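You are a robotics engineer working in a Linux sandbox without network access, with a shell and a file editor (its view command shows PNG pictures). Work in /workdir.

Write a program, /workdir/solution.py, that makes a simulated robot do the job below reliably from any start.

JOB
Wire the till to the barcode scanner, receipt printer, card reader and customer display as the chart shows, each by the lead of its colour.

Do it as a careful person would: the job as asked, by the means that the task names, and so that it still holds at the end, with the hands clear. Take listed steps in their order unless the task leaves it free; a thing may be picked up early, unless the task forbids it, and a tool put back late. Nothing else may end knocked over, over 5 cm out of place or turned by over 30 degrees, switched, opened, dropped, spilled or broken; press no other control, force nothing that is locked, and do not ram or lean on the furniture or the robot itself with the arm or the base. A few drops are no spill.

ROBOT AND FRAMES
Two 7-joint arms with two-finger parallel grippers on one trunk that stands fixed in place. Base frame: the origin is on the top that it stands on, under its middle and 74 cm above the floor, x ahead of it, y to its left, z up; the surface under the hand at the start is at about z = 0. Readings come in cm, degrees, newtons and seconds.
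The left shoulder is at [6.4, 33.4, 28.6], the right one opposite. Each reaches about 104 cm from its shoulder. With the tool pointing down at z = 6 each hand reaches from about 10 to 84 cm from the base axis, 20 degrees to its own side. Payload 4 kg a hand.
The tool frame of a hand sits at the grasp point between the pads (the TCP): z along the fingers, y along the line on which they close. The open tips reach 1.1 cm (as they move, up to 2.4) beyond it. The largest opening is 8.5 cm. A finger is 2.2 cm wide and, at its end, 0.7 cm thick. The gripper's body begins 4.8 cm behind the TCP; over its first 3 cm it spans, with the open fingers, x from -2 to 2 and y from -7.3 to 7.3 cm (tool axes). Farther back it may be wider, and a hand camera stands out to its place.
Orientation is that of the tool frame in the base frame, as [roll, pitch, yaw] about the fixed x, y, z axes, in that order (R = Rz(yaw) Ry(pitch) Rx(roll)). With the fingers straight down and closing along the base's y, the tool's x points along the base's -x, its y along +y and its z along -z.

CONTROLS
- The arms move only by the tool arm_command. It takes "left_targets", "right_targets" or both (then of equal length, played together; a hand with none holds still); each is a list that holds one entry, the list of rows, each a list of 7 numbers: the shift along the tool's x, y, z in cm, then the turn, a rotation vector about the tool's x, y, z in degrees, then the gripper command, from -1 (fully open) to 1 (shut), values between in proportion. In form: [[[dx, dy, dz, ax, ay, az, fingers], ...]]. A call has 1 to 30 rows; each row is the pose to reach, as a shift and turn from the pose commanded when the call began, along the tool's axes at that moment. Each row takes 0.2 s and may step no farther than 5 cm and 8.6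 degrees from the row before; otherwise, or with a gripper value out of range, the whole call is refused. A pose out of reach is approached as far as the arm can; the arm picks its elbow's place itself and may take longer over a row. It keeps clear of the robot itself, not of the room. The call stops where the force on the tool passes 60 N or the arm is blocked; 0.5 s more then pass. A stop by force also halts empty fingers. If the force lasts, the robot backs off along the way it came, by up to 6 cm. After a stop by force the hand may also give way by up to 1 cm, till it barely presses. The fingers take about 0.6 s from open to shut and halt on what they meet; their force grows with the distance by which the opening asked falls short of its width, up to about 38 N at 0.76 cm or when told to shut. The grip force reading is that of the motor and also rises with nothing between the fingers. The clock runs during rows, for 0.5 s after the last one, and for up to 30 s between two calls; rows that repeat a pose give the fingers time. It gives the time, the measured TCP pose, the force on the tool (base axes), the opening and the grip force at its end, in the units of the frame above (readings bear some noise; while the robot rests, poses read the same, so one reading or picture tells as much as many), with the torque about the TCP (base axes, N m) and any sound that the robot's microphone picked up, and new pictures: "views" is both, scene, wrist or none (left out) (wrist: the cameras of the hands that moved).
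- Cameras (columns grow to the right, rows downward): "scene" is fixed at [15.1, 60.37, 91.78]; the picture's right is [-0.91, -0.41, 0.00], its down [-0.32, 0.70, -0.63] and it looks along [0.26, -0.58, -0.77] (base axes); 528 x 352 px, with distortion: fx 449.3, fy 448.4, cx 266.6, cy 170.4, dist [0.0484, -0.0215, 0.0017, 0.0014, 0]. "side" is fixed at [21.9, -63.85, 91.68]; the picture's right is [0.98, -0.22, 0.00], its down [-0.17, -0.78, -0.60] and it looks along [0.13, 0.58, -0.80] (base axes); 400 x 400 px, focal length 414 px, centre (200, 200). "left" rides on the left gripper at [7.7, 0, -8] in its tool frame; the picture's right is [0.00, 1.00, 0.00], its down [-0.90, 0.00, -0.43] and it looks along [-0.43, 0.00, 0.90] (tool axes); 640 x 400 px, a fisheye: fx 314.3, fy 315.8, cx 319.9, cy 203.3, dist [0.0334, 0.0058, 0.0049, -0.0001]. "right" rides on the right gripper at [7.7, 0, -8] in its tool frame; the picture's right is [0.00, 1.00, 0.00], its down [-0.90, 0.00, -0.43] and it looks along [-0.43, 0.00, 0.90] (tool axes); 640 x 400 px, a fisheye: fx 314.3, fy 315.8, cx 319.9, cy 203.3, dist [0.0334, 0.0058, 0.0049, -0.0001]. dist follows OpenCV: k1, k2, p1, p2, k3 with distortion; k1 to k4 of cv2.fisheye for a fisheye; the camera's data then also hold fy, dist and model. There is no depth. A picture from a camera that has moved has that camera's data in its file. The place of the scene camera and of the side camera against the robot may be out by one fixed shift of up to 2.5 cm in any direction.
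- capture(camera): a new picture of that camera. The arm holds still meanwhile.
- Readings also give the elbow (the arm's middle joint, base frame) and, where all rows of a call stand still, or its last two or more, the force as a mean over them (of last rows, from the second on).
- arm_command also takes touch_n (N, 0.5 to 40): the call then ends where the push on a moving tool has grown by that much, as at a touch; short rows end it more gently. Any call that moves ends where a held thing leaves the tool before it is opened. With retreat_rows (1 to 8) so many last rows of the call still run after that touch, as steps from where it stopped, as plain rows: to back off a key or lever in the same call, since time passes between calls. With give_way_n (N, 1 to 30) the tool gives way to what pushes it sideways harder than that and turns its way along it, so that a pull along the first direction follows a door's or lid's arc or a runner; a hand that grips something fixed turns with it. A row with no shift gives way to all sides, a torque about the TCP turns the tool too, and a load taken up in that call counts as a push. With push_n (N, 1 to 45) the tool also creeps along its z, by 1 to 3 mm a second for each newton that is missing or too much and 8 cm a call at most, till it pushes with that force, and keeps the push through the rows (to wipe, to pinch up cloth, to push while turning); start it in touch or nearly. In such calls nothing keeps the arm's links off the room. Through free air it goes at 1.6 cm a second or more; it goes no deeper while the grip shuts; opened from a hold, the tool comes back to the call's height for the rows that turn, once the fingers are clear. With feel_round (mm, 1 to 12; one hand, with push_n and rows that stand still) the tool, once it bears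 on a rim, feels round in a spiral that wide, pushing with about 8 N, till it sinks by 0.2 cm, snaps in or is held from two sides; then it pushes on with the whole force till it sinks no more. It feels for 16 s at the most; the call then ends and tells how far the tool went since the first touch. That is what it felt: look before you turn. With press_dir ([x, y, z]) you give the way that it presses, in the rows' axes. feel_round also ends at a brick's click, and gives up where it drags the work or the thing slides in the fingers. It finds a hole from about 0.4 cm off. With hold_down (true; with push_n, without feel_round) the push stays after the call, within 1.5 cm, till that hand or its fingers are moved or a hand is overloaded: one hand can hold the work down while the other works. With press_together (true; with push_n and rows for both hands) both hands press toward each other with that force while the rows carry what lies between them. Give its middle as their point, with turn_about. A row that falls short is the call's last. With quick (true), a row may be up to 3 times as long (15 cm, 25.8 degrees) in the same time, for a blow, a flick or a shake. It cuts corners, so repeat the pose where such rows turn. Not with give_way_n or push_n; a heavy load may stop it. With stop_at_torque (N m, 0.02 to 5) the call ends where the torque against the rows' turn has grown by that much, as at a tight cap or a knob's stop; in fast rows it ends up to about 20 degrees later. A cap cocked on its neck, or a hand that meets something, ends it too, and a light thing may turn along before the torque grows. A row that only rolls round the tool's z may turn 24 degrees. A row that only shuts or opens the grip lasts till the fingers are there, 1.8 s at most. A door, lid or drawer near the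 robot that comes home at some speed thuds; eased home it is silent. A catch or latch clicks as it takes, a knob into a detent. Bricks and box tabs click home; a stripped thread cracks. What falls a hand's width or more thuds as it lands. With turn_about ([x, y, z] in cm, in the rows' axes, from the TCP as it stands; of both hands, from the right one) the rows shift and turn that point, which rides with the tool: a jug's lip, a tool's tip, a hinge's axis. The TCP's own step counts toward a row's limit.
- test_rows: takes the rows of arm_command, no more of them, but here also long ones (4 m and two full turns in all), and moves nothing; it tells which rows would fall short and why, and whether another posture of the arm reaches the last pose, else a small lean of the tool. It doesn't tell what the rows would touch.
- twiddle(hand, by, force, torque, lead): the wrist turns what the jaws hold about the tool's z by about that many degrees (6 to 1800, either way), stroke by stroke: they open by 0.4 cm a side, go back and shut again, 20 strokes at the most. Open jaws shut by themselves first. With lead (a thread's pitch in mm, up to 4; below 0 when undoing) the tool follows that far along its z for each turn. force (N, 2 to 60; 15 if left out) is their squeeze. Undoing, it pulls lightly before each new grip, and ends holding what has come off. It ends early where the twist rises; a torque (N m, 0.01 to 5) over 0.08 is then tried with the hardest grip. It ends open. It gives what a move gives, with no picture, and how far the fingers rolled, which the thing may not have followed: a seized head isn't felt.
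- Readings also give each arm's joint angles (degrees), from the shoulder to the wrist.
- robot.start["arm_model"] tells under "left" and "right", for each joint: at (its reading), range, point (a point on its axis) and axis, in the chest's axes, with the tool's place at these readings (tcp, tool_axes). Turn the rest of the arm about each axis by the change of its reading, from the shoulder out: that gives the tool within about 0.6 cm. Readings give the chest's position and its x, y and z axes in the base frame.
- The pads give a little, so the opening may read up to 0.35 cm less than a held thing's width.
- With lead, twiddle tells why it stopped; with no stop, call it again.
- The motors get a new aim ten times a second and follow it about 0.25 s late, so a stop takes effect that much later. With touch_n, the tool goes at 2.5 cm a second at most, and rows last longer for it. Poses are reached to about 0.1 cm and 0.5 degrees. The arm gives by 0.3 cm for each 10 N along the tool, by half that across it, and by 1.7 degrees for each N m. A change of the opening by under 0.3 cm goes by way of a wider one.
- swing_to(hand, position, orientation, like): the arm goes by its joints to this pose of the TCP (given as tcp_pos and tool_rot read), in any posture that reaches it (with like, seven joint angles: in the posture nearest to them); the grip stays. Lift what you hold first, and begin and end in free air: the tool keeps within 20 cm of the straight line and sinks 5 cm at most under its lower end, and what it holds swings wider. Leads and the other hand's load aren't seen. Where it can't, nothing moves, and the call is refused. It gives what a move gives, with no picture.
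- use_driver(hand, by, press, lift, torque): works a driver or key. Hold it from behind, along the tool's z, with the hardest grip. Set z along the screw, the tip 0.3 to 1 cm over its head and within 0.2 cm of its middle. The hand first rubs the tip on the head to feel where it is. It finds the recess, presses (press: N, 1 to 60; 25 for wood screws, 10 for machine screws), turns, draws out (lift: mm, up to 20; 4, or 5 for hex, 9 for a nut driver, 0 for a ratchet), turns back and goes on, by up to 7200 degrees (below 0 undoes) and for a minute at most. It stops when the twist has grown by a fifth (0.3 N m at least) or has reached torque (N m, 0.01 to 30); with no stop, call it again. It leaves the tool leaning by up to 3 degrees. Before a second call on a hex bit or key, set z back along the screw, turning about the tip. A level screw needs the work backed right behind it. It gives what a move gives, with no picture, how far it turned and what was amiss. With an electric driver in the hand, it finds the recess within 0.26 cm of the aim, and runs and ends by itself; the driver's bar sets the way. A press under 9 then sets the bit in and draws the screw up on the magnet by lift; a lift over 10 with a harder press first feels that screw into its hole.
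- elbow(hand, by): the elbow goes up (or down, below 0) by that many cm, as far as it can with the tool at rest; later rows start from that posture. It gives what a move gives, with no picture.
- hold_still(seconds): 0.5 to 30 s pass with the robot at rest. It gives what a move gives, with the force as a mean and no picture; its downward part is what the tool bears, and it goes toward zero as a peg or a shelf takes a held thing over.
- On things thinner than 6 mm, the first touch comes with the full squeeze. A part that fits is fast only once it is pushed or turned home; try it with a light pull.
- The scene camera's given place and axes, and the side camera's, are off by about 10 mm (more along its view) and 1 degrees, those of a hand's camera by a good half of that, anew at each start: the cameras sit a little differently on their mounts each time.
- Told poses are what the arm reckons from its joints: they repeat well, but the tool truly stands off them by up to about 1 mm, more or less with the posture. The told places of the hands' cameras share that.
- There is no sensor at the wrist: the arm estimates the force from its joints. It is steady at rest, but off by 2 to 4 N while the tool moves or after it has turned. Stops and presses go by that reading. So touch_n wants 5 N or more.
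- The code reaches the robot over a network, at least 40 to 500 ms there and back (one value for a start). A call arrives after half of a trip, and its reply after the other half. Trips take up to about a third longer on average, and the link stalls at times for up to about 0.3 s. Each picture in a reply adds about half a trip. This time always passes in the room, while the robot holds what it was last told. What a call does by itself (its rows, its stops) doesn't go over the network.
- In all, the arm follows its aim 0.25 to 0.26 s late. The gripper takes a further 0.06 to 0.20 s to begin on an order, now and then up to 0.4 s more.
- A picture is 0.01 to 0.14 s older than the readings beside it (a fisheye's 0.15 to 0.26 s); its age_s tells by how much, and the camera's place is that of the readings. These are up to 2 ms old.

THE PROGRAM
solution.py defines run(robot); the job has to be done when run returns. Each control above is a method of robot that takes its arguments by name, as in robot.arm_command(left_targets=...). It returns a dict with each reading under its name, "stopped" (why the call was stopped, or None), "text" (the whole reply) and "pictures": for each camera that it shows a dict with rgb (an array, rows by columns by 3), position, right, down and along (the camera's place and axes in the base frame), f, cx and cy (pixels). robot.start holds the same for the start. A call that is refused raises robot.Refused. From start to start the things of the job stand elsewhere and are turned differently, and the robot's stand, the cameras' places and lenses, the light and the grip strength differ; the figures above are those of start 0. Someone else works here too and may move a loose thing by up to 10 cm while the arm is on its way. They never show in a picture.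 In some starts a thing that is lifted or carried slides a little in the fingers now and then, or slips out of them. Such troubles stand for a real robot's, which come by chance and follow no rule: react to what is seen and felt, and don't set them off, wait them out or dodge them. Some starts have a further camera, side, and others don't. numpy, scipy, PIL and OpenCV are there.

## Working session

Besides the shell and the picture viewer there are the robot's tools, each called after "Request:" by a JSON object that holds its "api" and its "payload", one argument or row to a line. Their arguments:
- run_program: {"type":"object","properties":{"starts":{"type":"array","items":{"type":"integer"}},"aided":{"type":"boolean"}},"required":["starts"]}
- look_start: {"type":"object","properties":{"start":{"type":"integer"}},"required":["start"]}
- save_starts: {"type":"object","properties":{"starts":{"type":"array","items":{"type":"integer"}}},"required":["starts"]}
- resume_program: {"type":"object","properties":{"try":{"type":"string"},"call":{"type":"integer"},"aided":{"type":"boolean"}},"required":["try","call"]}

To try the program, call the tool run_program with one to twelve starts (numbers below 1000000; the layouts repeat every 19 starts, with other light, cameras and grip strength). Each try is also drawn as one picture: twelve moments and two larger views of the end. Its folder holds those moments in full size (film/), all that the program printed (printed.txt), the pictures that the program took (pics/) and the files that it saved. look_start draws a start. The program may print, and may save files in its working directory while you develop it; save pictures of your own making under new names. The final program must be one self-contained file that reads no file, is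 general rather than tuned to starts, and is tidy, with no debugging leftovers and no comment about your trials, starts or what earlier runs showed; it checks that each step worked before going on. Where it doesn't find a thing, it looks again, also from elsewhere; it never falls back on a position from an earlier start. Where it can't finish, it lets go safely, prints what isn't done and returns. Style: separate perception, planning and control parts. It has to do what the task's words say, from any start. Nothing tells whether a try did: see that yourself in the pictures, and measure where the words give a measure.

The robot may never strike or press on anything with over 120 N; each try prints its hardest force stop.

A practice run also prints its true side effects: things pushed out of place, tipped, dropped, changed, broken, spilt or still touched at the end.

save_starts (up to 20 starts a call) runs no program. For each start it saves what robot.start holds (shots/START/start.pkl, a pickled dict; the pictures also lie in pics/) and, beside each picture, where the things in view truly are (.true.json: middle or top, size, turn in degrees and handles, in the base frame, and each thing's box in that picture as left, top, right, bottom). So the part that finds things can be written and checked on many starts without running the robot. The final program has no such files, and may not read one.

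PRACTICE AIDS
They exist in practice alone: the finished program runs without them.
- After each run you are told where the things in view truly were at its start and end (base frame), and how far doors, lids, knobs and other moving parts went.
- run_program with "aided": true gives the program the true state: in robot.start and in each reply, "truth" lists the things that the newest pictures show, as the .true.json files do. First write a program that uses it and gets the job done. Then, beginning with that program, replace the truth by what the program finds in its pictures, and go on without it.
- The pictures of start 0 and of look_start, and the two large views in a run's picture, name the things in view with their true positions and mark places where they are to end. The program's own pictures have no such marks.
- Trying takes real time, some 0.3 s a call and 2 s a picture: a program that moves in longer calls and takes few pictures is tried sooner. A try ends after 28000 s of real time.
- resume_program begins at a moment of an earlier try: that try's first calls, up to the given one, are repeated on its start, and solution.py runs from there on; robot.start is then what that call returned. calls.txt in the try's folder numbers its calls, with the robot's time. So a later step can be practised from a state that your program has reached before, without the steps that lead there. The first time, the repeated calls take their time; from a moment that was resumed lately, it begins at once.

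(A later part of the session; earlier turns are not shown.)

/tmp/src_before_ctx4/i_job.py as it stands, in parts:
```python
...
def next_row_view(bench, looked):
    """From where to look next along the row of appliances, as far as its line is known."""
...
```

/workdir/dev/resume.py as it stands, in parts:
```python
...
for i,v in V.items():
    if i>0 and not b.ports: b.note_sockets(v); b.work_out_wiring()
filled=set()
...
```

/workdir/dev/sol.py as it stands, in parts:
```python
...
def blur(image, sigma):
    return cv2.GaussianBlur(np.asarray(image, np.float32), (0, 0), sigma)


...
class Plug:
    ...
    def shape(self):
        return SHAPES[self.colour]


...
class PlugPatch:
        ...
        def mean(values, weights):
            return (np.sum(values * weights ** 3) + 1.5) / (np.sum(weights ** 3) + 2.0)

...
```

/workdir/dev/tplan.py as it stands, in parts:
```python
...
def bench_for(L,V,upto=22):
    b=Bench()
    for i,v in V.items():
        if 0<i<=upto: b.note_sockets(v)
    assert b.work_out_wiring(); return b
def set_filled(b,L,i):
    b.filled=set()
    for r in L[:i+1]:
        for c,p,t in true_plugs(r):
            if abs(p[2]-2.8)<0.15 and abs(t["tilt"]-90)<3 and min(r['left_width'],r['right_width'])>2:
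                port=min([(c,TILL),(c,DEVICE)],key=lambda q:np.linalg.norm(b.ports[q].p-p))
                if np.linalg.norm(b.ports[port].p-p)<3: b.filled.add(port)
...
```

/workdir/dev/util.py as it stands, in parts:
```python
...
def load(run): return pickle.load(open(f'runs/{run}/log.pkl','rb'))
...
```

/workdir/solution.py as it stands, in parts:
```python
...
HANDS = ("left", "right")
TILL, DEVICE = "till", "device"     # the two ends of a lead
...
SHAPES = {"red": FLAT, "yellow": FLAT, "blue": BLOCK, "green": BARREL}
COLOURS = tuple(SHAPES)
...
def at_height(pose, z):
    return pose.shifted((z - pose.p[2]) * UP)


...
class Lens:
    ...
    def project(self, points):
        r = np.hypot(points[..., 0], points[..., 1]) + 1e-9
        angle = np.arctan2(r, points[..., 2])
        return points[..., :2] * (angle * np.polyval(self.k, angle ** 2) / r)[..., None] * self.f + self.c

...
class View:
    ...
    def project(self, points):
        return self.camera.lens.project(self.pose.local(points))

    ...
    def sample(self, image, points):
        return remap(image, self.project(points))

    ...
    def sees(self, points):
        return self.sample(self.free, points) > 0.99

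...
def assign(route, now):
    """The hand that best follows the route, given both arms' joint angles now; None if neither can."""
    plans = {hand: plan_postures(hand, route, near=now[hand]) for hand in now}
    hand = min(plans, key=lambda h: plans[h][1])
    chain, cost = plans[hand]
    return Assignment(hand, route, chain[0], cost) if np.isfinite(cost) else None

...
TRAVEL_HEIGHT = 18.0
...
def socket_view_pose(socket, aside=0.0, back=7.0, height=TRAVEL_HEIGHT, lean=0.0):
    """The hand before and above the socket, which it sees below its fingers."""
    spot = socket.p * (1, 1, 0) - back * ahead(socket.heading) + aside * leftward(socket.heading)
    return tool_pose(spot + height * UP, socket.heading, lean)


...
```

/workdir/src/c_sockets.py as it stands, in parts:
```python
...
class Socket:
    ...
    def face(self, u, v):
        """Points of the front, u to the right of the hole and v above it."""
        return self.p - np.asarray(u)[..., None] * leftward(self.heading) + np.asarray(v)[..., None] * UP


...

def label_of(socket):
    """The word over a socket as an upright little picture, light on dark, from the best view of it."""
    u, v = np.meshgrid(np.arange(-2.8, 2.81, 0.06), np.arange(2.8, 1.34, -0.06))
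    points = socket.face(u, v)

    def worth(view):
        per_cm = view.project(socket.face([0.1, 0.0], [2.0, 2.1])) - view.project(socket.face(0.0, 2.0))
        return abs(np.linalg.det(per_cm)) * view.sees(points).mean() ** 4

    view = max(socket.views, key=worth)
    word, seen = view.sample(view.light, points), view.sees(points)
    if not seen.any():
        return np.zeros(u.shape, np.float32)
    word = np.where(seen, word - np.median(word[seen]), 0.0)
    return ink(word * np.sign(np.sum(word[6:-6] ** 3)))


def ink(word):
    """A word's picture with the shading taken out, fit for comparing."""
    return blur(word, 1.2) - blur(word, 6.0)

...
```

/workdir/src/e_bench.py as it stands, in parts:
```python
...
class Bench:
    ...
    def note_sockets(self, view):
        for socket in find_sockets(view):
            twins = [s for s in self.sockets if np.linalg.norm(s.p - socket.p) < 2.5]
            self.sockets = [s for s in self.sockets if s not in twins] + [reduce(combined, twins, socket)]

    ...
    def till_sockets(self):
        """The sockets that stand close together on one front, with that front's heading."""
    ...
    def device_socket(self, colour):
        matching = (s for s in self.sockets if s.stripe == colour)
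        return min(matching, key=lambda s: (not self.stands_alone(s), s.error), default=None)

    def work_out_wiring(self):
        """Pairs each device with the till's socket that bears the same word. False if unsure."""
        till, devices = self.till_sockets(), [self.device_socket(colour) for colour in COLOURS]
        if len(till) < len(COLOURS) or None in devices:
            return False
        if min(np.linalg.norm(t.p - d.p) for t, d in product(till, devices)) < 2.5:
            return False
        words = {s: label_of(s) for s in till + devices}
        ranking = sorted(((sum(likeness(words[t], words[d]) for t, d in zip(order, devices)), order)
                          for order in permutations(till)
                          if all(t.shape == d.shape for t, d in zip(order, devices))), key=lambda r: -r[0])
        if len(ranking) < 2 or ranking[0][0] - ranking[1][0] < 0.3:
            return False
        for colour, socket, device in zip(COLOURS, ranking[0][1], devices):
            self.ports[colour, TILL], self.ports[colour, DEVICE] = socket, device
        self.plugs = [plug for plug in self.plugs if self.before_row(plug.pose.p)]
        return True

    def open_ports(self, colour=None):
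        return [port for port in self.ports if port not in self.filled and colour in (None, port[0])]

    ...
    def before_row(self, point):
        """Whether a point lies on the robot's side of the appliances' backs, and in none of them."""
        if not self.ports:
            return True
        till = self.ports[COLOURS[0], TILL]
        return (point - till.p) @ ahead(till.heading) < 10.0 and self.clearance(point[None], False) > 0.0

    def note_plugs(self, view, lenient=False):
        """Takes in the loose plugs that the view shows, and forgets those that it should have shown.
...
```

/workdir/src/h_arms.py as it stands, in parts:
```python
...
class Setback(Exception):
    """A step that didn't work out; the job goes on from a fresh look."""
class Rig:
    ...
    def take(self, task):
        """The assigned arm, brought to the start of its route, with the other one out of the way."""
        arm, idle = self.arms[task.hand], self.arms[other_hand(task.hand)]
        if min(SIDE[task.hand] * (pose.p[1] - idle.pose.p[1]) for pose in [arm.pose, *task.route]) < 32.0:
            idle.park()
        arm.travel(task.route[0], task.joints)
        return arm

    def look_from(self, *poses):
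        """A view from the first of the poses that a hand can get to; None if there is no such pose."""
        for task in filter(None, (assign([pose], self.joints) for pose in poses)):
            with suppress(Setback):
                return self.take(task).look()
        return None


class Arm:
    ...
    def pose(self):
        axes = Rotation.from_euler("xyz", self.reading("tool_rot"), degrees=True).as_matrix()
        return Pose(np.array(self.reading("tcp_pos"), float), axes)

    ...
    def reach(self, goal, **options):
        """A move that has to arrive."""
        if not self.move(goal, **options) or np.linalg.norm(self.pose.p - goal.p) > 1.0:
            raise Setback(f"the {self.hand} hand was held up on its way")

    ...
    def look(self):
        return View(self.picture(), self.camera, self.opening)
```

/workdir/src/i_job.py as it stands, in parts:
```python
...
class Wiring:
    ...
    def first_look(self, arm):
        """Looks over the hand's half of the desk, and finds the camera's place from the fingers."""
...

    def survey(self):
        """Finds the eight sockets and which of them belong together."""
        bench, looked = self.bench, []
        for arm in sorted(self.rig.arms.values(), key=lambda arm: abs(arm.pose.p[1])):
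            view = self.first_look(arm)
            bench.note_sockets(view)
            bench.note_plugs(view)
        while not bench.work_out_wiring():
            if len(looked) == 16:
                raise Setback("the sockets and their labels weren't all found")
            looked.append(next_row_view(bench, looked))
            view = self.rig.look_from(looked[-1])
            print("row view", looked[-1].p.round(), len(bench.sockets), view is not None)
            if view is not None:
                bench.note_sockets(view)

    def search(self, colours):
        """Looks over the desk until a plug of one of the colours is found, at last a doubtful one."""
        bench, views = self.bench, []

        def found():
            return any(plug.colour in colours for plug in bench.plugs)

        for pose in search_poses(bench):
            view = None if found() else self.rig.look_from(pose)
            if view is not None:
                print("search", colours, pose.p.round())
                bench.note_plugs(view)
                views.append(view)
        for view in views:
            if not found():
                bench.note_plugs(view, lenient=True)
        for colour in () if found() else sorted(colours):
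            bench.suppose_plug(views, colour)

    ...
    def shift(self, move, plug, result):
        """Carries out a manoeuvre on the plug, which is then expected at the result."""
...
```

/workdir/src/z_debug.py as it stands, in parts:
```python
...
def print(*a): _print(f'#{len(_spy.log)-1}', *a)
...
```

View /tmp/a.png

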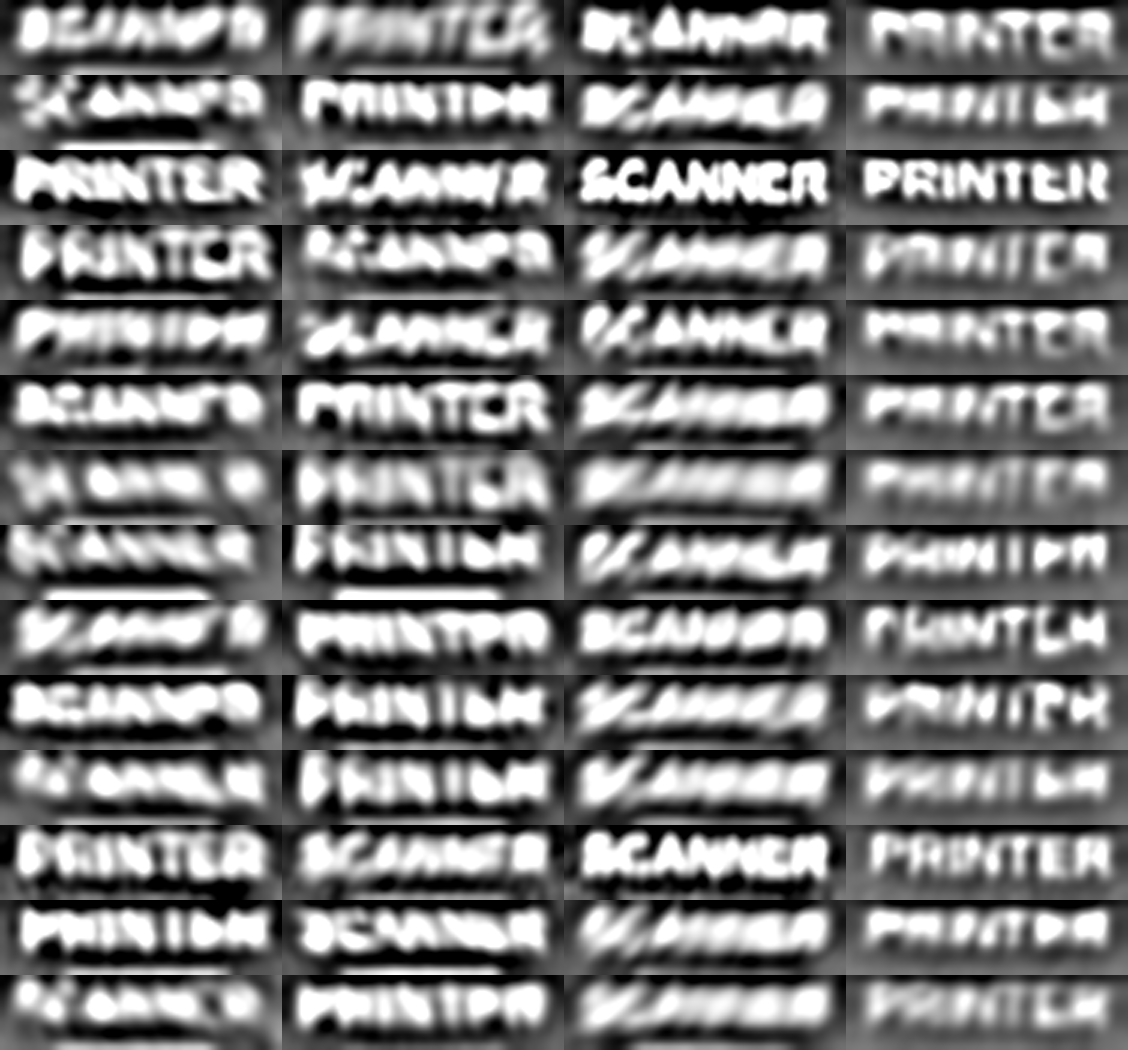

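```bash
cd /workdir && cat > dev/tlabel2.py <<'E'
from util import *
D=pickle.load(open('/tmp/labels.pkl','rb'))
truth={'9s21':-1,'9s22':-1,'9s23':-1,'8s2':-1,'8s5':-1}
def word(R,mode,s1,s2):
    w,seen,*_=max(R,key=lambda r:r[2]*r[1].mean()**4)
    w,seen=w[3:-3,7:-6],seen[3:-3,7:-6]
    w=np.where(seen,w-np.median(w[seen]),0.0); w=w*np.sign(np.sum(w[6:-6]**3))
    if mode==0: return blur(w,s1)-blur(w,s2)
    a=blur(w,s1); return (a-ndimage.gaussian_filter1d(a,s2,axis=1)).astype(np.float32)
for mode,s1,s2,cut in ((0,1.2,6,5),(1,1.2,6,5),(1,1.5,6,10),(1,2,6,10),(1,1.5,10,10),(1,2,10,10),(1,2,4,10),(1,2.5,6,12),(1,1.5,6,14),(1,2,8,14)):
    out=[]
    for run,S in D.items():
        F=[word(s[2],mode,s1,s2) for s in S if s[0]=='F']
        def lk(a,b): return float(cv2.matchTemplate(a[:,cut-5:a.shape[1]-cut+5],b[3:-3,cut:-cut],cv2.TM_CCOEFF_NORMED).max())
        M=np.array([[lk(t,d) for d in F[2:]] for t in F[:2]]); out.append((M[0,0]+M[1,1]-M[0,1]-M[1,0])*truth.get(run,1))
    print(mode,s1,s2,cut,np.round(out,2),round(np.mean(out)/np.std(out),1))
E
python dev/tlabel2.py
```

```text
0 1.2 6 5 [0.4  0.38 0.43 0.28 0.38 0.44 0.09 0.18 0.13 0.14 0.17 0.29 0.27 0.06] 2.1
1 1.2 6 5 [0.67 0.75 0.9  0.5  0.75 0.6  0.25 0.61 0.32 0.34 0.51 0.76 0.49 0.34] 2.9
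1 1.5 6 10 [0.73 0.74 0.95 0.55 0.83 0.65 0.24 0.73 0.37 0.37 0.5  0.84 0.53 0.32] 2.8
1 2 6 10 [0.69 0.74 0.89 0.51 0.84 0.6  0.21 0.67 0.31 0.32 0.48 0.76 0.54 0.28] 2.7
1 1.5 10 10 [0.8  0.81 0.99 0.49 0.91 0.7  0.23 0.68 0.26 0.34 0.46 0.84 0.65 0.27] 2.4
1 2 10 10 [0.78 0.81 0.89 0.46 0.88 0.67 0.2  0.63 0.22 0.32 0.43 0.8  0.65 0.24] 2.3
1 2 4 10 [0.73 0.68 0.91 0.56 0.75 0.62 0.26 0.72 0.43 0.44 0.5  0.84 0.49 0.36] 3.2
1 2.5 6 12 [0.75 0.8  0.98 0.61 0.95 0.67 0.25 0.73 0.37 0.32 0.55 0.87 0.6  0.35] 2.8
1 1.5 6 14 [0.94 0.78 1.15 0.78 0.94 0.7  0.4  0.86 0.46 0.4  0.67 1.14 0.65 0.55] 3.1
1 2 8 14 [0.84 0.91 1.15 0.75 1.09 0.69 0.32 0.87 0.35 0.38 0.57 1.16 0.78 0.44] 2.6
```

```bash
cd /workdir && python - <<'E'
def sub(f,a,b,n=1):
    s=open(f).read(); assert s.count(a)>=1,(f,a); assert n!=1 or s.count(a)==1,(f,a,s.count(a)); open(f,'w').write(s.replace(a,b))
f='src/c_sockets.py'
s=open(f).read(); a=s.index('def label_of')
open(f,'w').write(s[:a]+'''def label_of(socket):
    """The strokes of the word over a socket as an upright little picture, from the best view of it."""
    u, v = np.meshgrid(np.arange(-2.8, 2.81, 0.06), np.arange(2.8, 1.34, -0.06))
    points = socket.face(u, v)

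    def worth(view):
        per_cm = view.project(socket.face([0.1, 0.0], [2.0, 2.1])) - view.project(socket.face(0.0, 2.0))
        return abs(np.linalg.det(per_cm)) * view.sees(points).mean() ** 4

    view = max(socket.views, key=worth)
    word, seen = view.sample(view.light, points), view.sees(points)
    word = np.where(seen, word - np.median(word[seen] if seen.any() else word), 0.0)
    light_on_dark = blur(word * np.sign(np.sum(word[6:-6] ** 3)), 1.5)
    return light_on_dark - ndimage.gaussian_filter1d(light_on_dark, 6.0, axis=1)


def likeness(a, b):
    """How alike two words' pictures are, from -1 to 1, allowing for a small shift."""
    return float(cv2.matchTemplate(a[:, 9:-9], b[3:-3, 14:-14], cv2.TM_CCOEFF_NORMED).max())
''')
f='src/e_bench.py'
s=open(f).read(); a=s.index('    def work_out_wiring'); b=s.index('    def open_ports')
open(f,'w').write(s[:a]+'''    def row(self):
        """The till's sockets and then the devices' own, once all eight are found; before that, none."""
        till, devices = self.till_sockets(), [self.device_socket(colour) for colour in COLOURS]
        if None in devices or Counter(s.shape for s in till) != Counter(SHAPES.values()):
            return []
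        return till + devices if min(np.linalg.norm(t.p - d.p) for t, d in product(till, devices)) > 2.5 else []

    def lookalikes(self):
        """The sockets that only their labels tell apart, from right to left."""
        row = self.row()
        return sorted((s for s in row if sum(other.shape == s.shape for other in row) > 2), key=lambda s: s.p[1])

    def work_out_wiring(self, margin):
        """Pairs each device with the till's socket that bears the same word. False if not by that margin."""
        row = self.row()
        till, devices, words = row[:len(COLOURS)], row[len(COLOURS):], {s: label_of(s) for s in row}
        ranking = sorted(((sum(likeness(words[t], words[d]) for t, d in zip(order, devices)), order)
                          for order in permutations(till)
                          if all(t.shape == d.shape for t, d in zip(order, devices))), key=lambda r: -r[0])
        print("wiring", [round(r[0], 2) for r in ranking])
        if not row or ranking[0][0] - ranking[1][0] < margin:
            return False
        for colour, socket, device in zip(COLOURS, ranking[0][1], devices):
            self.ports[colour, TILL], self.ports[colour, DEVICE] = socket, device
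        self.plugs = [plug for plug in self.plugs if self.before_row(plug.pose.p)]
        return True

'''+s[b:])
f='src/i_job.py'
s=open(f).read(); a=s.index('    def survey'); b=s.index('    def search')
open(f,'w').write(s[:a]+'''    def survey(self):
        """Finds the eight sockets, and reads their labels from close by to see which belong together."""
        bench, looked = self.bench, []

        def look_from(*poses):
            view = self.rig.look_from(*poses)
            print("survey view", poses[0].p.round(), len(bench.sockets), view is not None)
            if view is not None:
                bench.note_sockets(view)

        for arm in sorted(self.rig.arms.values(), key=lambda arm: abs(arm.pose.p[1])):
            view = self.first_look(arm)
            bench.note_sockets(view)
            bench.note_plugs(view)
        for back, margin in ((6.0, 0.6), (4.0, 0.4), (3.0, 0.2)):
            while not bench.row() and len(looked) < 16:
                looked.append(next_row_view(bench, looked))
                look_from(looked[-1])
            for socket in bench.lookalikes():
                look_from(*(socket_view_pose(socket, 0.0, back, 6.0 + back, lean) for lean in (25.0, 12.0)))
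            if bench.work_out_wiring(margin):
                return
        raise Setback("the sockets and their labels weren't all found")

'''+s[b:])
sub('src/h_arms.py','''        for task in filter(None, (assign([pose], self.joints) for pose in poses)):
            with suppress(Setback):
                return self.take(task).look()
''','''        routes = ([at_height(pose, max(pose.p[2], TRAVEL_HEIGHT)), pose] for pose in poses)
        for task in filter(None, (assign(route, self.joints) for route in routes)):
            with suppress(Setback):
                arm = self.take(task)
                if task.route[1].p[2] < TRAVEL_HEIGHT:
                    arm.reach(task.route[1], rest=0)
                return arm.look()
''')
sub('dev/tplan.py','assert b.work_out_wiring()','assert b.work_out_wiring(0.1)')
sub('dev/resume.py','''if i>0 and not b.ports: b.note_sockets(v); b.work_out_wiring()''','''if i>0 and not b.ports: b.note_sockets(v); b.row() and b.work_out_wiring(0.4)''')
sub('dev/resume.py','''and min(r['left_width'],r['right_width'])>2:''','''and min(np.linalg.norm(p-r[h+'_tcp_pos']) for h in HANDS)>5:''')
sub('dev/tplan.py','''and min(r['left_width'],r['right_width'])>2:''','''and min(np.linalg.norm(p-r[h+'_tcp_pos']) for h in HANDS)>5:''')
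sub('dev/tsurvey.py','b.work_out_wiring()','b.work_out_wiring(0.5)')
E
dev/build.sh && python dev/resume.py 9s26 316 && cat /tmp/state.py >> solution.py && cp /tmp/state.py /tmp/state26.py; python dev/ttug.py
```

```text
wiring [2.51, 2.08]
[('blue', 'device'), ('green', 'device'), ('green', 'till'), ('red', 'device'), ('red', 'till'), ('yellow', 'device'), ('yellow', 'till')]
wiring [2.97, 2.17]
blue blue None
9s26 318 (np.float64(0.22), 'right', array([37. ,  4.1,  2.4]), array([27.6, -6.3,  2.4])) 0.7
9s26 171 (0.07, 'left', array([33.8,  5.5,  2.4]), array([33. ,  1.6,  2.4])) 0.6
supposed [19.7 30.2  0.6] 66
wiring [3.2, 1.91]
9s27 502 (0.1, 'right', array([28.5, 24.6,  2.4]), array([30.5, 32.3,  2.4])) 0.5
supposed [22.4 15.1  0.7] -49
9s27 574 (0.1, 'right', array([28.5, 25.1,  2.4]), array([30. , 30.9,  2.4])) 0.4
```

```bash
cd /workdir; ls; ls src dev runs | head -100; wc -l src/*
```

```text
dev
mont.py
pics
runs
shots
solution.py
src
start0
truth.py
dev:
ba.py
ba2.py
build.sh
cam.py
col.py
crop.py
dist.py
face.py
fing.py
fing2.py
fitshape.py
held.py
inhand.py
kin.py
l.py
lib0.py
pics.py
rect.py
resume.py
rolls.py
show.py
sol.py
t1.py
t214.py
t25.py
t65.py
t65b.py
tb.py
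tcal.py
tcal2.py
tcol.py
tcrowd.py
tdet.py
thand.py
tilts.py
times.py
tk.py
tk2.py
tlabel.py
tlabel2.py
tmarks.py
tover.py
tpair.py
tplan.py
tplug.py
tprof.py
track.py
troll.py
tseat.py
tslip.py
tslip2.py
tsock.py
tspots.py
tstripe.py
tstripe2.py
tsurvey.py
ttug.py
util.py

runs:
002_start0
003_start0
004_start0
005_start0
006_start0
007_start0
008_start12
008_start2
008_start5
009_start19
009_start20
009_start21
009_start22
009_start23
009_start24
009_start25
009_start26
009_start27
009_start28
009_start29
009_start30

src:
a_head.py
b_view.py
c_sockets.py
d_plugs.py
e_bench.py
f_kinematics.py
g_grasps.py
h_arms.py
i_job.py
z_debug.py
   133 src/a_head.py
   230 src/b_view.py
   210 src/c_sockets.py
   294 src/d_plugs.py
   198 src/e_bench.py
   114 src/f_kinematics.py
   339 src/g_grasps.py
   169 src/h_arms.py
   378 src/i_job.py
    43 src/z_debug.py
  2108 total
```

```bash
cd /workdir; cat src/a_head.py src/b_view.py
```

```text
"""Wire a till to its four devices with the coloured leads that lie in front of them.

Lengths are in cm, angles in degrees, forces in N. A heading is a direction on the desk,
counted from the base's x toward its y.
"""
from collections import Counter
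from contextlib import suppress
from dataclasses import dataclass, field, replace
from functools import cache, cached_property, reduce
from itertools import combinations, islice, permutations, product

import cv2
import numpy as np
from scipy import ndimage
from scipy.optimize import least_squares
from scipy.spatial.transform import Rotation
from scipy.special import ndtr

HANDS = ("left", "right")
TILL, DEVICE = "till", "device"     # the two ends of a lead
UP = np.array([0.0, 0.0, 1.0])


# ======================================================================================
# Geometry and the parts' dimensions
# ======================================================================================

@dataclass(frozen=True)
class Shape:
    """A type of plug and its hole. The plug's origin is the middle of its body, x toward the tip."""
    length: float
    width: float
    height: float
    tip: float
    hole: tuple
    round: bool = False


FLAT = Shape(2.6, 1.7, 1.1, 1.0, (1.33, 0.58))
BLOCK = Shape(2.6, 1.6, 1.4, 1.4, (1.32, 0.92))
BARREL = Shape(2.6, 1.2, 1.2, 1.1, (0.68, 0.68), round=True)
SHAPES = {"red": FLAT, "yellow": FLAT, "blue": BLOCK, "green": BARREL}
COLOURS = tuple(SHAPES)
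BOOT = (1.1, 0.42, 0.26)        # strain relief: length, radius at the body and at the cable
CABLE_RADIUS = 0.2
LEAD_REACH = 45.0               # how far apart the two plugs of a lead may be taken
SOCKET_HEIGHT = 2.8
PLATE = (3.22, 2.49)
STRIPE = (3.4, 0.62, -1.78)     # a device's colour stripe: width, height, middle under the hole
FRONT_HEIGHT, DEPTH = 6.1, 14.0
# What stands round a socket: its width, and the setback and height of its tall part.
TILL_OUTLINE = (7.8, 6.5, 19.5)
DEVICE_OUTLINES = {"red": (8.5, 3.0, 13.2), "yellow": (12.5, 2.5, 9.5),
                   "blue": (9.5, 1.5, 8.1), "green": (10.5, 3.0, 14.6)}
PAD_HALF = 1.1


def wrap(angle):
    return (np.asarray(angle, float) + 180.0) % 360.0 - 180.0


def ahead(heading):
    return np.array([np.cos(np.radians(heading)), np.sin(np.radians(heading)), 0.0])


def leftward(heading):
    return ahead(heading + 90.0)


def turn(rotvec):
    return Rotation.from_rotvec(rotvec, degrees=True).as_matrix()


def grid(*axes):
    return np.stack(np.meshgrid(*axes, indexing="ij"), -1).reshape(-1, len(axes))


@dataclass(frozen=True)
class Pose:
    """A frame: its origin p and its axes as the columns of R."""
    p: np.ndarray
    R: np.ndarray

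    def __matmul__(self, other):
        return Pose(self.p + self.R @ other.p, self.R @ other.R)

    def inverse(self):
        return Pose(-self.R.T @ self.p, self.R.T)

    def carry(self, points):
        return np.asarray(points) @ self.R.T + self.p

    def local(self, points):
        return (np.asarray(points) - self.p) @ self.R

    def shifted(self, by):
        return Pose(self.p + by, self.R)

    def nudged(self, step):
        """Moved by a shift and a rotation vector, both in the frame's own axes."""
        return self @ Pose(np.asarray(step[:3], float), turn(step[3:]))

    def step_to(self, other):
        d = self.inverse() @ other
        return np.r_[d.p, Rotation.from_matrix(d.R).as_rotvec(degrees=True)]

    @property
    def heading(self):
        return float(np.degrees(np.arctan2(self.R[1, 0], self.R[0, 0])))


def level_pose(p, heading):
    return Pose(np.asarray(p, float), turn([0.0, 0.0, heading]))


def at_height(pose, z):
    return pose.shifted((z - pose.p[2]) * UP)


def tool_pose(p, heading, lean=0.0):
    """Fingers down (leant forward by lean), with the camera behind them looking along heading."""
    return Pose(np.asarray(p, float), turn([0.0, 0.0, heading]) @ turn([0.0, 180.0 - lean, 0.0]))


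def tool_heading(pose):
    return float(wrap(pose.heading + 180.0))


def finger_reach(opening):
    """How far the finger tips stand beyond the TCP; they swing on links."""
    link = 5.715
    return 2.35 - link + np.sqrt(link ** 2 - (opening / 2 - 0.6) ** 2)


# ======================================================================================
# Perception: pictures
# ======================================================================================

def remap(image, uv):
    """The image's values at any array of pixel places; zero outside."""
    flat = np.asarray(uv, np.float32).reshape(-1, 2)
    rows = -(-len(flat) // 4096)
    padded = np.zeros((rows * 4096, 2), np.float32)
    padded[:len(flat)] = flat
    out = cv2.remap(image, padded.reshape(rows, 4096, 2), None, cv2.INTER_LINEAR)
    return out.reshape(-1, *image.shape[2:])[:len(flat)].reshape(*uv.shape[:-1], *image.shape[2:])


def blur(image, sigma):
    return cv2.GaussianBlur(np.asarray(image, np.float32), (0, 0), sigma)


class Lens:
    """A hand camera's fisheye."""

    def __init__(self, picture):
        self.f = np.array([picture["f"], picture.get("fy", picture["f"])], float)
        self.c = np.array([picture["cx"], picture["cy"]], float)
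        self.k = np.r_[np.asarray(picture.get("dist", np.zeros(4)), float)[3::-1], 1.0]

    def project(self, points):
        r = np.hypot(points[..., 0], points[..., 1]) + 1e-9
        angle = np.arctan2(r, points[..., 2])
        return points[..., :2] * (angle * np.polyval(self.k, angle ** 2) / r)[..., None] * self.f + self.c

    def rays(self, uv):
        xy = (np.asarray(uv, float) - self.c) / self.f
        r = np.linalg.norm(xy, axis=-1) + 1e-9
        angle = r
        for _ in range(6):
            angle = r / np.polyval(self.k, angle ** 2)
        return np.concatenate([xy * (np.sin(angle) / r)[..., None], np.cos(angle)[..., None]], -1)


def told_camera(picture):
    axes = np.column_stack([picture["right"], picture["down"], picture["along"]])
    return Pose(np.asarray(picture["position"], float), Rotation.from_matrix(axes).as_matrix())


def log_chroma(rgb):
    logs = np.log(blur(rgb, 0.7) + 8.0)
    return logs[..., [0, 2]] - logs[..., 1:2]


def desk_chroma(pictures):
    """The chroma of the brown desk, against which all colours are judged."""
    c = np.concatenate([log_chroma(p["rgb"])[::3, ::3].reshape(-1, 2) for p in pictures])
    brown = c[(c[:, 0] > 0.05) & (c[:, 1] < -0.08) & (c[:, 0] - c[:, 1] > 0.22) & (c[:, 1] > -0.65)]
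    middle = np.median(brown, axis=0)
    return np.median(brown[np.linalg.norm(brown - middle, axis=1) < 0.12], axis=0)


def colourfulness(chroma):
    """For each lead colour: about 1 on that colour, 0 on the desk, on greys and on other colours."""
    u, v = chroma[..., 0], chroma[..., 1]
    raw = {"red": (u - 0.08 - 0.6 * np.maximum(-v, 0.0) - np.maximum(v - 0.35, 0.0)) / 0.45,
           "yellow": (-v - 0.06 - np.maximum(np.abs(u) - 0.15, 0.0)) / 0.45,
           "green": (-u - 0.12 - 1.1 * np.maximum(v + 0.05, 0.0)) / 0.55,
           "blue": np.minimum((v - 0.6 * u - 0.6) / 0.4, (-u - 0.1) / 0.2)}
    return {name: np.clip(value, 0.0, 1.5).astype(np.float32) for name, value in raw.items()}


@dataclass
class Camera:
    """What is known of one hand's camera: its told and its true place in the tool frame."""
    lens: Lens
    told: Pose
    true: Pose
    desk: np.ndarray


class View:
    """A hand camera's picture, with the camera's true place in the base frame."""

    def __init__(self, picture, camera, opening):
        self.rgb = np.asarray(picture["rgb"], np.float32)
        self.camera, self.opening = camera, opening
        self.tool = told_camera(picture) @ camera.told.inverse()
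        self.pose = self.tool @ camera.true

    def project(self, points):
        return self.camera.lens.project(self.pose.local(points))

    def rays(self, uv):
        return self.camera.lens.rays(uv) @ self.pose.R.T

    def sample(self, image, points):
        return remap(image, self.project(points))

    def distance(self, point):
        return float(np.linalg.norm(point - self.pose.p))

    def sees(self, points):
        return self.sample(self.free, points) > 0.99

    def plane(self, z, reach, pitch):
        """A square grid of points at one height, round the place under the camera."""
        span = np.arange(-reach, reach, pitch)
        return (grid(span, span, [z]) + self.pose.p * (1, 1, 0)).reshape(len(span), len(span), 3)

    @cached_property
    def chroma(self):
        return log_chroma(self.rgb) - self.camera.desk.astype(np.float32)

    @cached_property
    def colour(self):
        return colourfulness(self.chroma)

    @cached_property
    def any_colour(self):
        return np.max(list(self.colour.values()), axis=0)

    @cached_property
    def near_colour(self):
        """Each colour's map widened over its blurred fringe."""
        return {name: cv2.dilate(image, np.ones((3, 3))) for name, image in self.colour.items()}

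    @cached_property
    def depth_inside(self):
        """For each colour, how many pixels deep inside a patch of that colour each pixel lies."""
        return {name: cv2.distanceTransform((image * self.free > 0.4).astype(np.uint8), cv2.DIST_L2, 5)
                for name, image in self.colour.items()}

    @cached_property
    def things(self):
        """Over 0.5 where the picture shows anything but the desk: lead colours and greys."""
        desk = self.camera.desk.astype(np.float32)
        return np.maximum(self.any_colour, 0.75 * (self.chroma @ -desk) / (desk @ desk))

    @cached_property
    def light(self):
        return np.log(self.rgb.mean(axis=2) + 8.0)

    @cached_property
    def free(self):
        """1 where the picture shows the room, 0 where it shows the hand's own fingers."""
        mask = np.zeros(self.rgb.shape[:2], np.uint8)
        mask[2:-2, 2:-2] = 1
        half, tip = self.opening / 2, finger_reach(self.opening)
        boxes = [((-1.1, 1.1), (half, half + 0.8), (tip - 3.8, tip)),
                 ((-0.8, 0.8), (half + 0.7, half + 1.5), (tip - 3.8, tip - 0.2)),
                 ((-1.4, 1.4), (half + 0.15, half + 3.5), (tip - 5.2, tip - 3.3)),
                 ((-2.0, 2.0), (min(half, 1.0) + 0.3, 7.3), (-8.0, tip - 5.6))]
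        for (xs, ys, zs), side in product(boxes, (-1, 1)):
            corners = grid(np.linspace(*xs, 3), side * np.linspace(*ys, 5), np.linspace(*zs, 3))
            uv = self.camera.lens.project(self.camera.true.local(corners))
            cv2.fillConvexPoly(mask, cv2.convexHull(np.round(uv * 16).astype(np.int32)), 0, shift=4)
        return mask.astype(np.float32)


def find_edges(image, uv, normals, reach):
    """Along each normal, the offset of the strongest fall of the image, and its steepness."""
    steps = np.arange(-reach, reach + 0.01, 0.5)
    profile = remap(image, uv[:, None] + steps[None, :, None] * normals[:, None])
    fall = -ndimage.gaussian_filter1d(profile, 1.5, axis=1, order=1, mode="nearest") * 2.0
    best = np.argmax((fall * (1.0 - 0.4 * np.abs(steps) / reach))[:, 1:-1], axis=1) + 1
    a, b, c = (fall[np.arange(len(uv)), best + k] for k in (-1, 0, 1))
    between = np.clip(0.5 * (a - c) / np.minimum(a - 2 * b + c, -1e-9), -1.0, 1.0)
    return steps[best] + 0.5 * between, b


# ======================================================================================
# Perception: where the hand cameras sit, from the edges of the open fingers
# ======================================================================================

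# Edges of the open finger on the tool's +y side: from, to, and the way from light to dark.
FINGER_EDGES = (((-1.1, 4.335, -2.0), (-1.1, 4.335, 0.8), (0, 1, 0)),
                ((-0.6, 4.285, 1.08), (0.6, 4.28, 1.08), (0, 1, 0)),
                ((1.1, 4.31, 0.87), (1.1, 4.42, 0.87), (0, 0, -1)),
                ((1.1, 4.49, -2.3), (1.1, 4.49, 0.6), (0, -1, 0)),
                ((1.1, 5.02, -2.3), (1.1, 5.02, -1.1), (0, 1, 0)))


def finger_edge_points():
    """Points on both fingers' edges, with the edges' directions and their dark sides."""
    parts = []
    for (a, b, dark), side in product(FINGER_EDGES, (-1, 1)):
        a, b, dark = (np.array(v, float) * (1, side, 1) for v in (a, b, dark))
        count = max(6, int(8 * np.linalg.norm(b - a)))
        parts.append(np.stack(np.broadcast_arrays(np.linspace(a, b, count), b - a, dark)))
    return np.concatenate(parts, axis=1)


def calibrate_camera(shots):
    """The Camera from (picture, tool pose) pairs taken with the fingers wide open; None if unsure."""
    pictures = [picture for picture, _ in shots]
    lens = Lens(pictures[0])
    mounts = [tool.inverse() @ told_camera(picture) for picture, tool in shots]
    told = Pose(np.mean([m.p for m in mounts], axis=0),
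                Rotation.from_matrix([m.R for m in mounts]).mean().as_matrix())
    light = np.mean([np.log(p["rgb"].mean(axis=2) + 8.0) for p in pictures], axis=0).astype(np.float32)
    points, along, dark = finger_edge_points()

    def image_edges(step):
        mount = told.nudged(step)
        uv, uv_along, uv_dark = (lens.project(mount.local(points + 0.01 * d)) for d in (0.0, along, dark))
        normals = (uv_along - uv)[:, ::-1] * (1, -1)
        normals *= np.sign(np.sum(normals * (uv_dark - uv), axis=1))[:, None]
        return uv, normals / np.linalg.norm(normals, axis=1)[:, None]

    step = np.zeros(6)
    for span, pitch, sigma in ((2.2, 0.2, 2.5), (0.3, 0.06, 1.3)):
        shifts = step[:3] + grid(*[np.arange(-span, span + 0.01, pitch)] * 3)
        uv = lens.project(told.local(points[::2])[None] - shifts[:, None])
        normals = image_edges(step)[1][::2] * sigma
        soft = blur(light, sigma)
        fall = remap(soft, uv - normals) - remap(soft, uv + normals)
        step[:3] = shifts[np.argmax(np.tanh(fall / 0.2).mean(axis=1))]
    spread = np.array([1.0, 1.0, 1.0, 0.25, 0.25, 0.25])
    for reach in (5.0, 3.0, 2.0):
        uv, normals = image_edges(step)
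        offsets, steepness = find_edges(light, uv, normals, reach)
        found, weight = uv + offsets[:, None] * normals, np.clip(steepness / 0.06, 0.0, 1.0)

        def misses(s):
            return np.sum((lens.project(told.nudged(s).local(points)) - found) * normals, axis=1)

        step = least_squares(lambda s: np.r_[misses(s) * weight, 0.4 * s / spread], step,
                             loss="soft_l1", f_scale=0.4).x
    if np.mean((np.abs(misses(step)) < 0.8) & (weight > 0.5)) < 0.6:
        return None
    return Camera(lens, told, told.nudged(step), desk_chroma(pictures))
```

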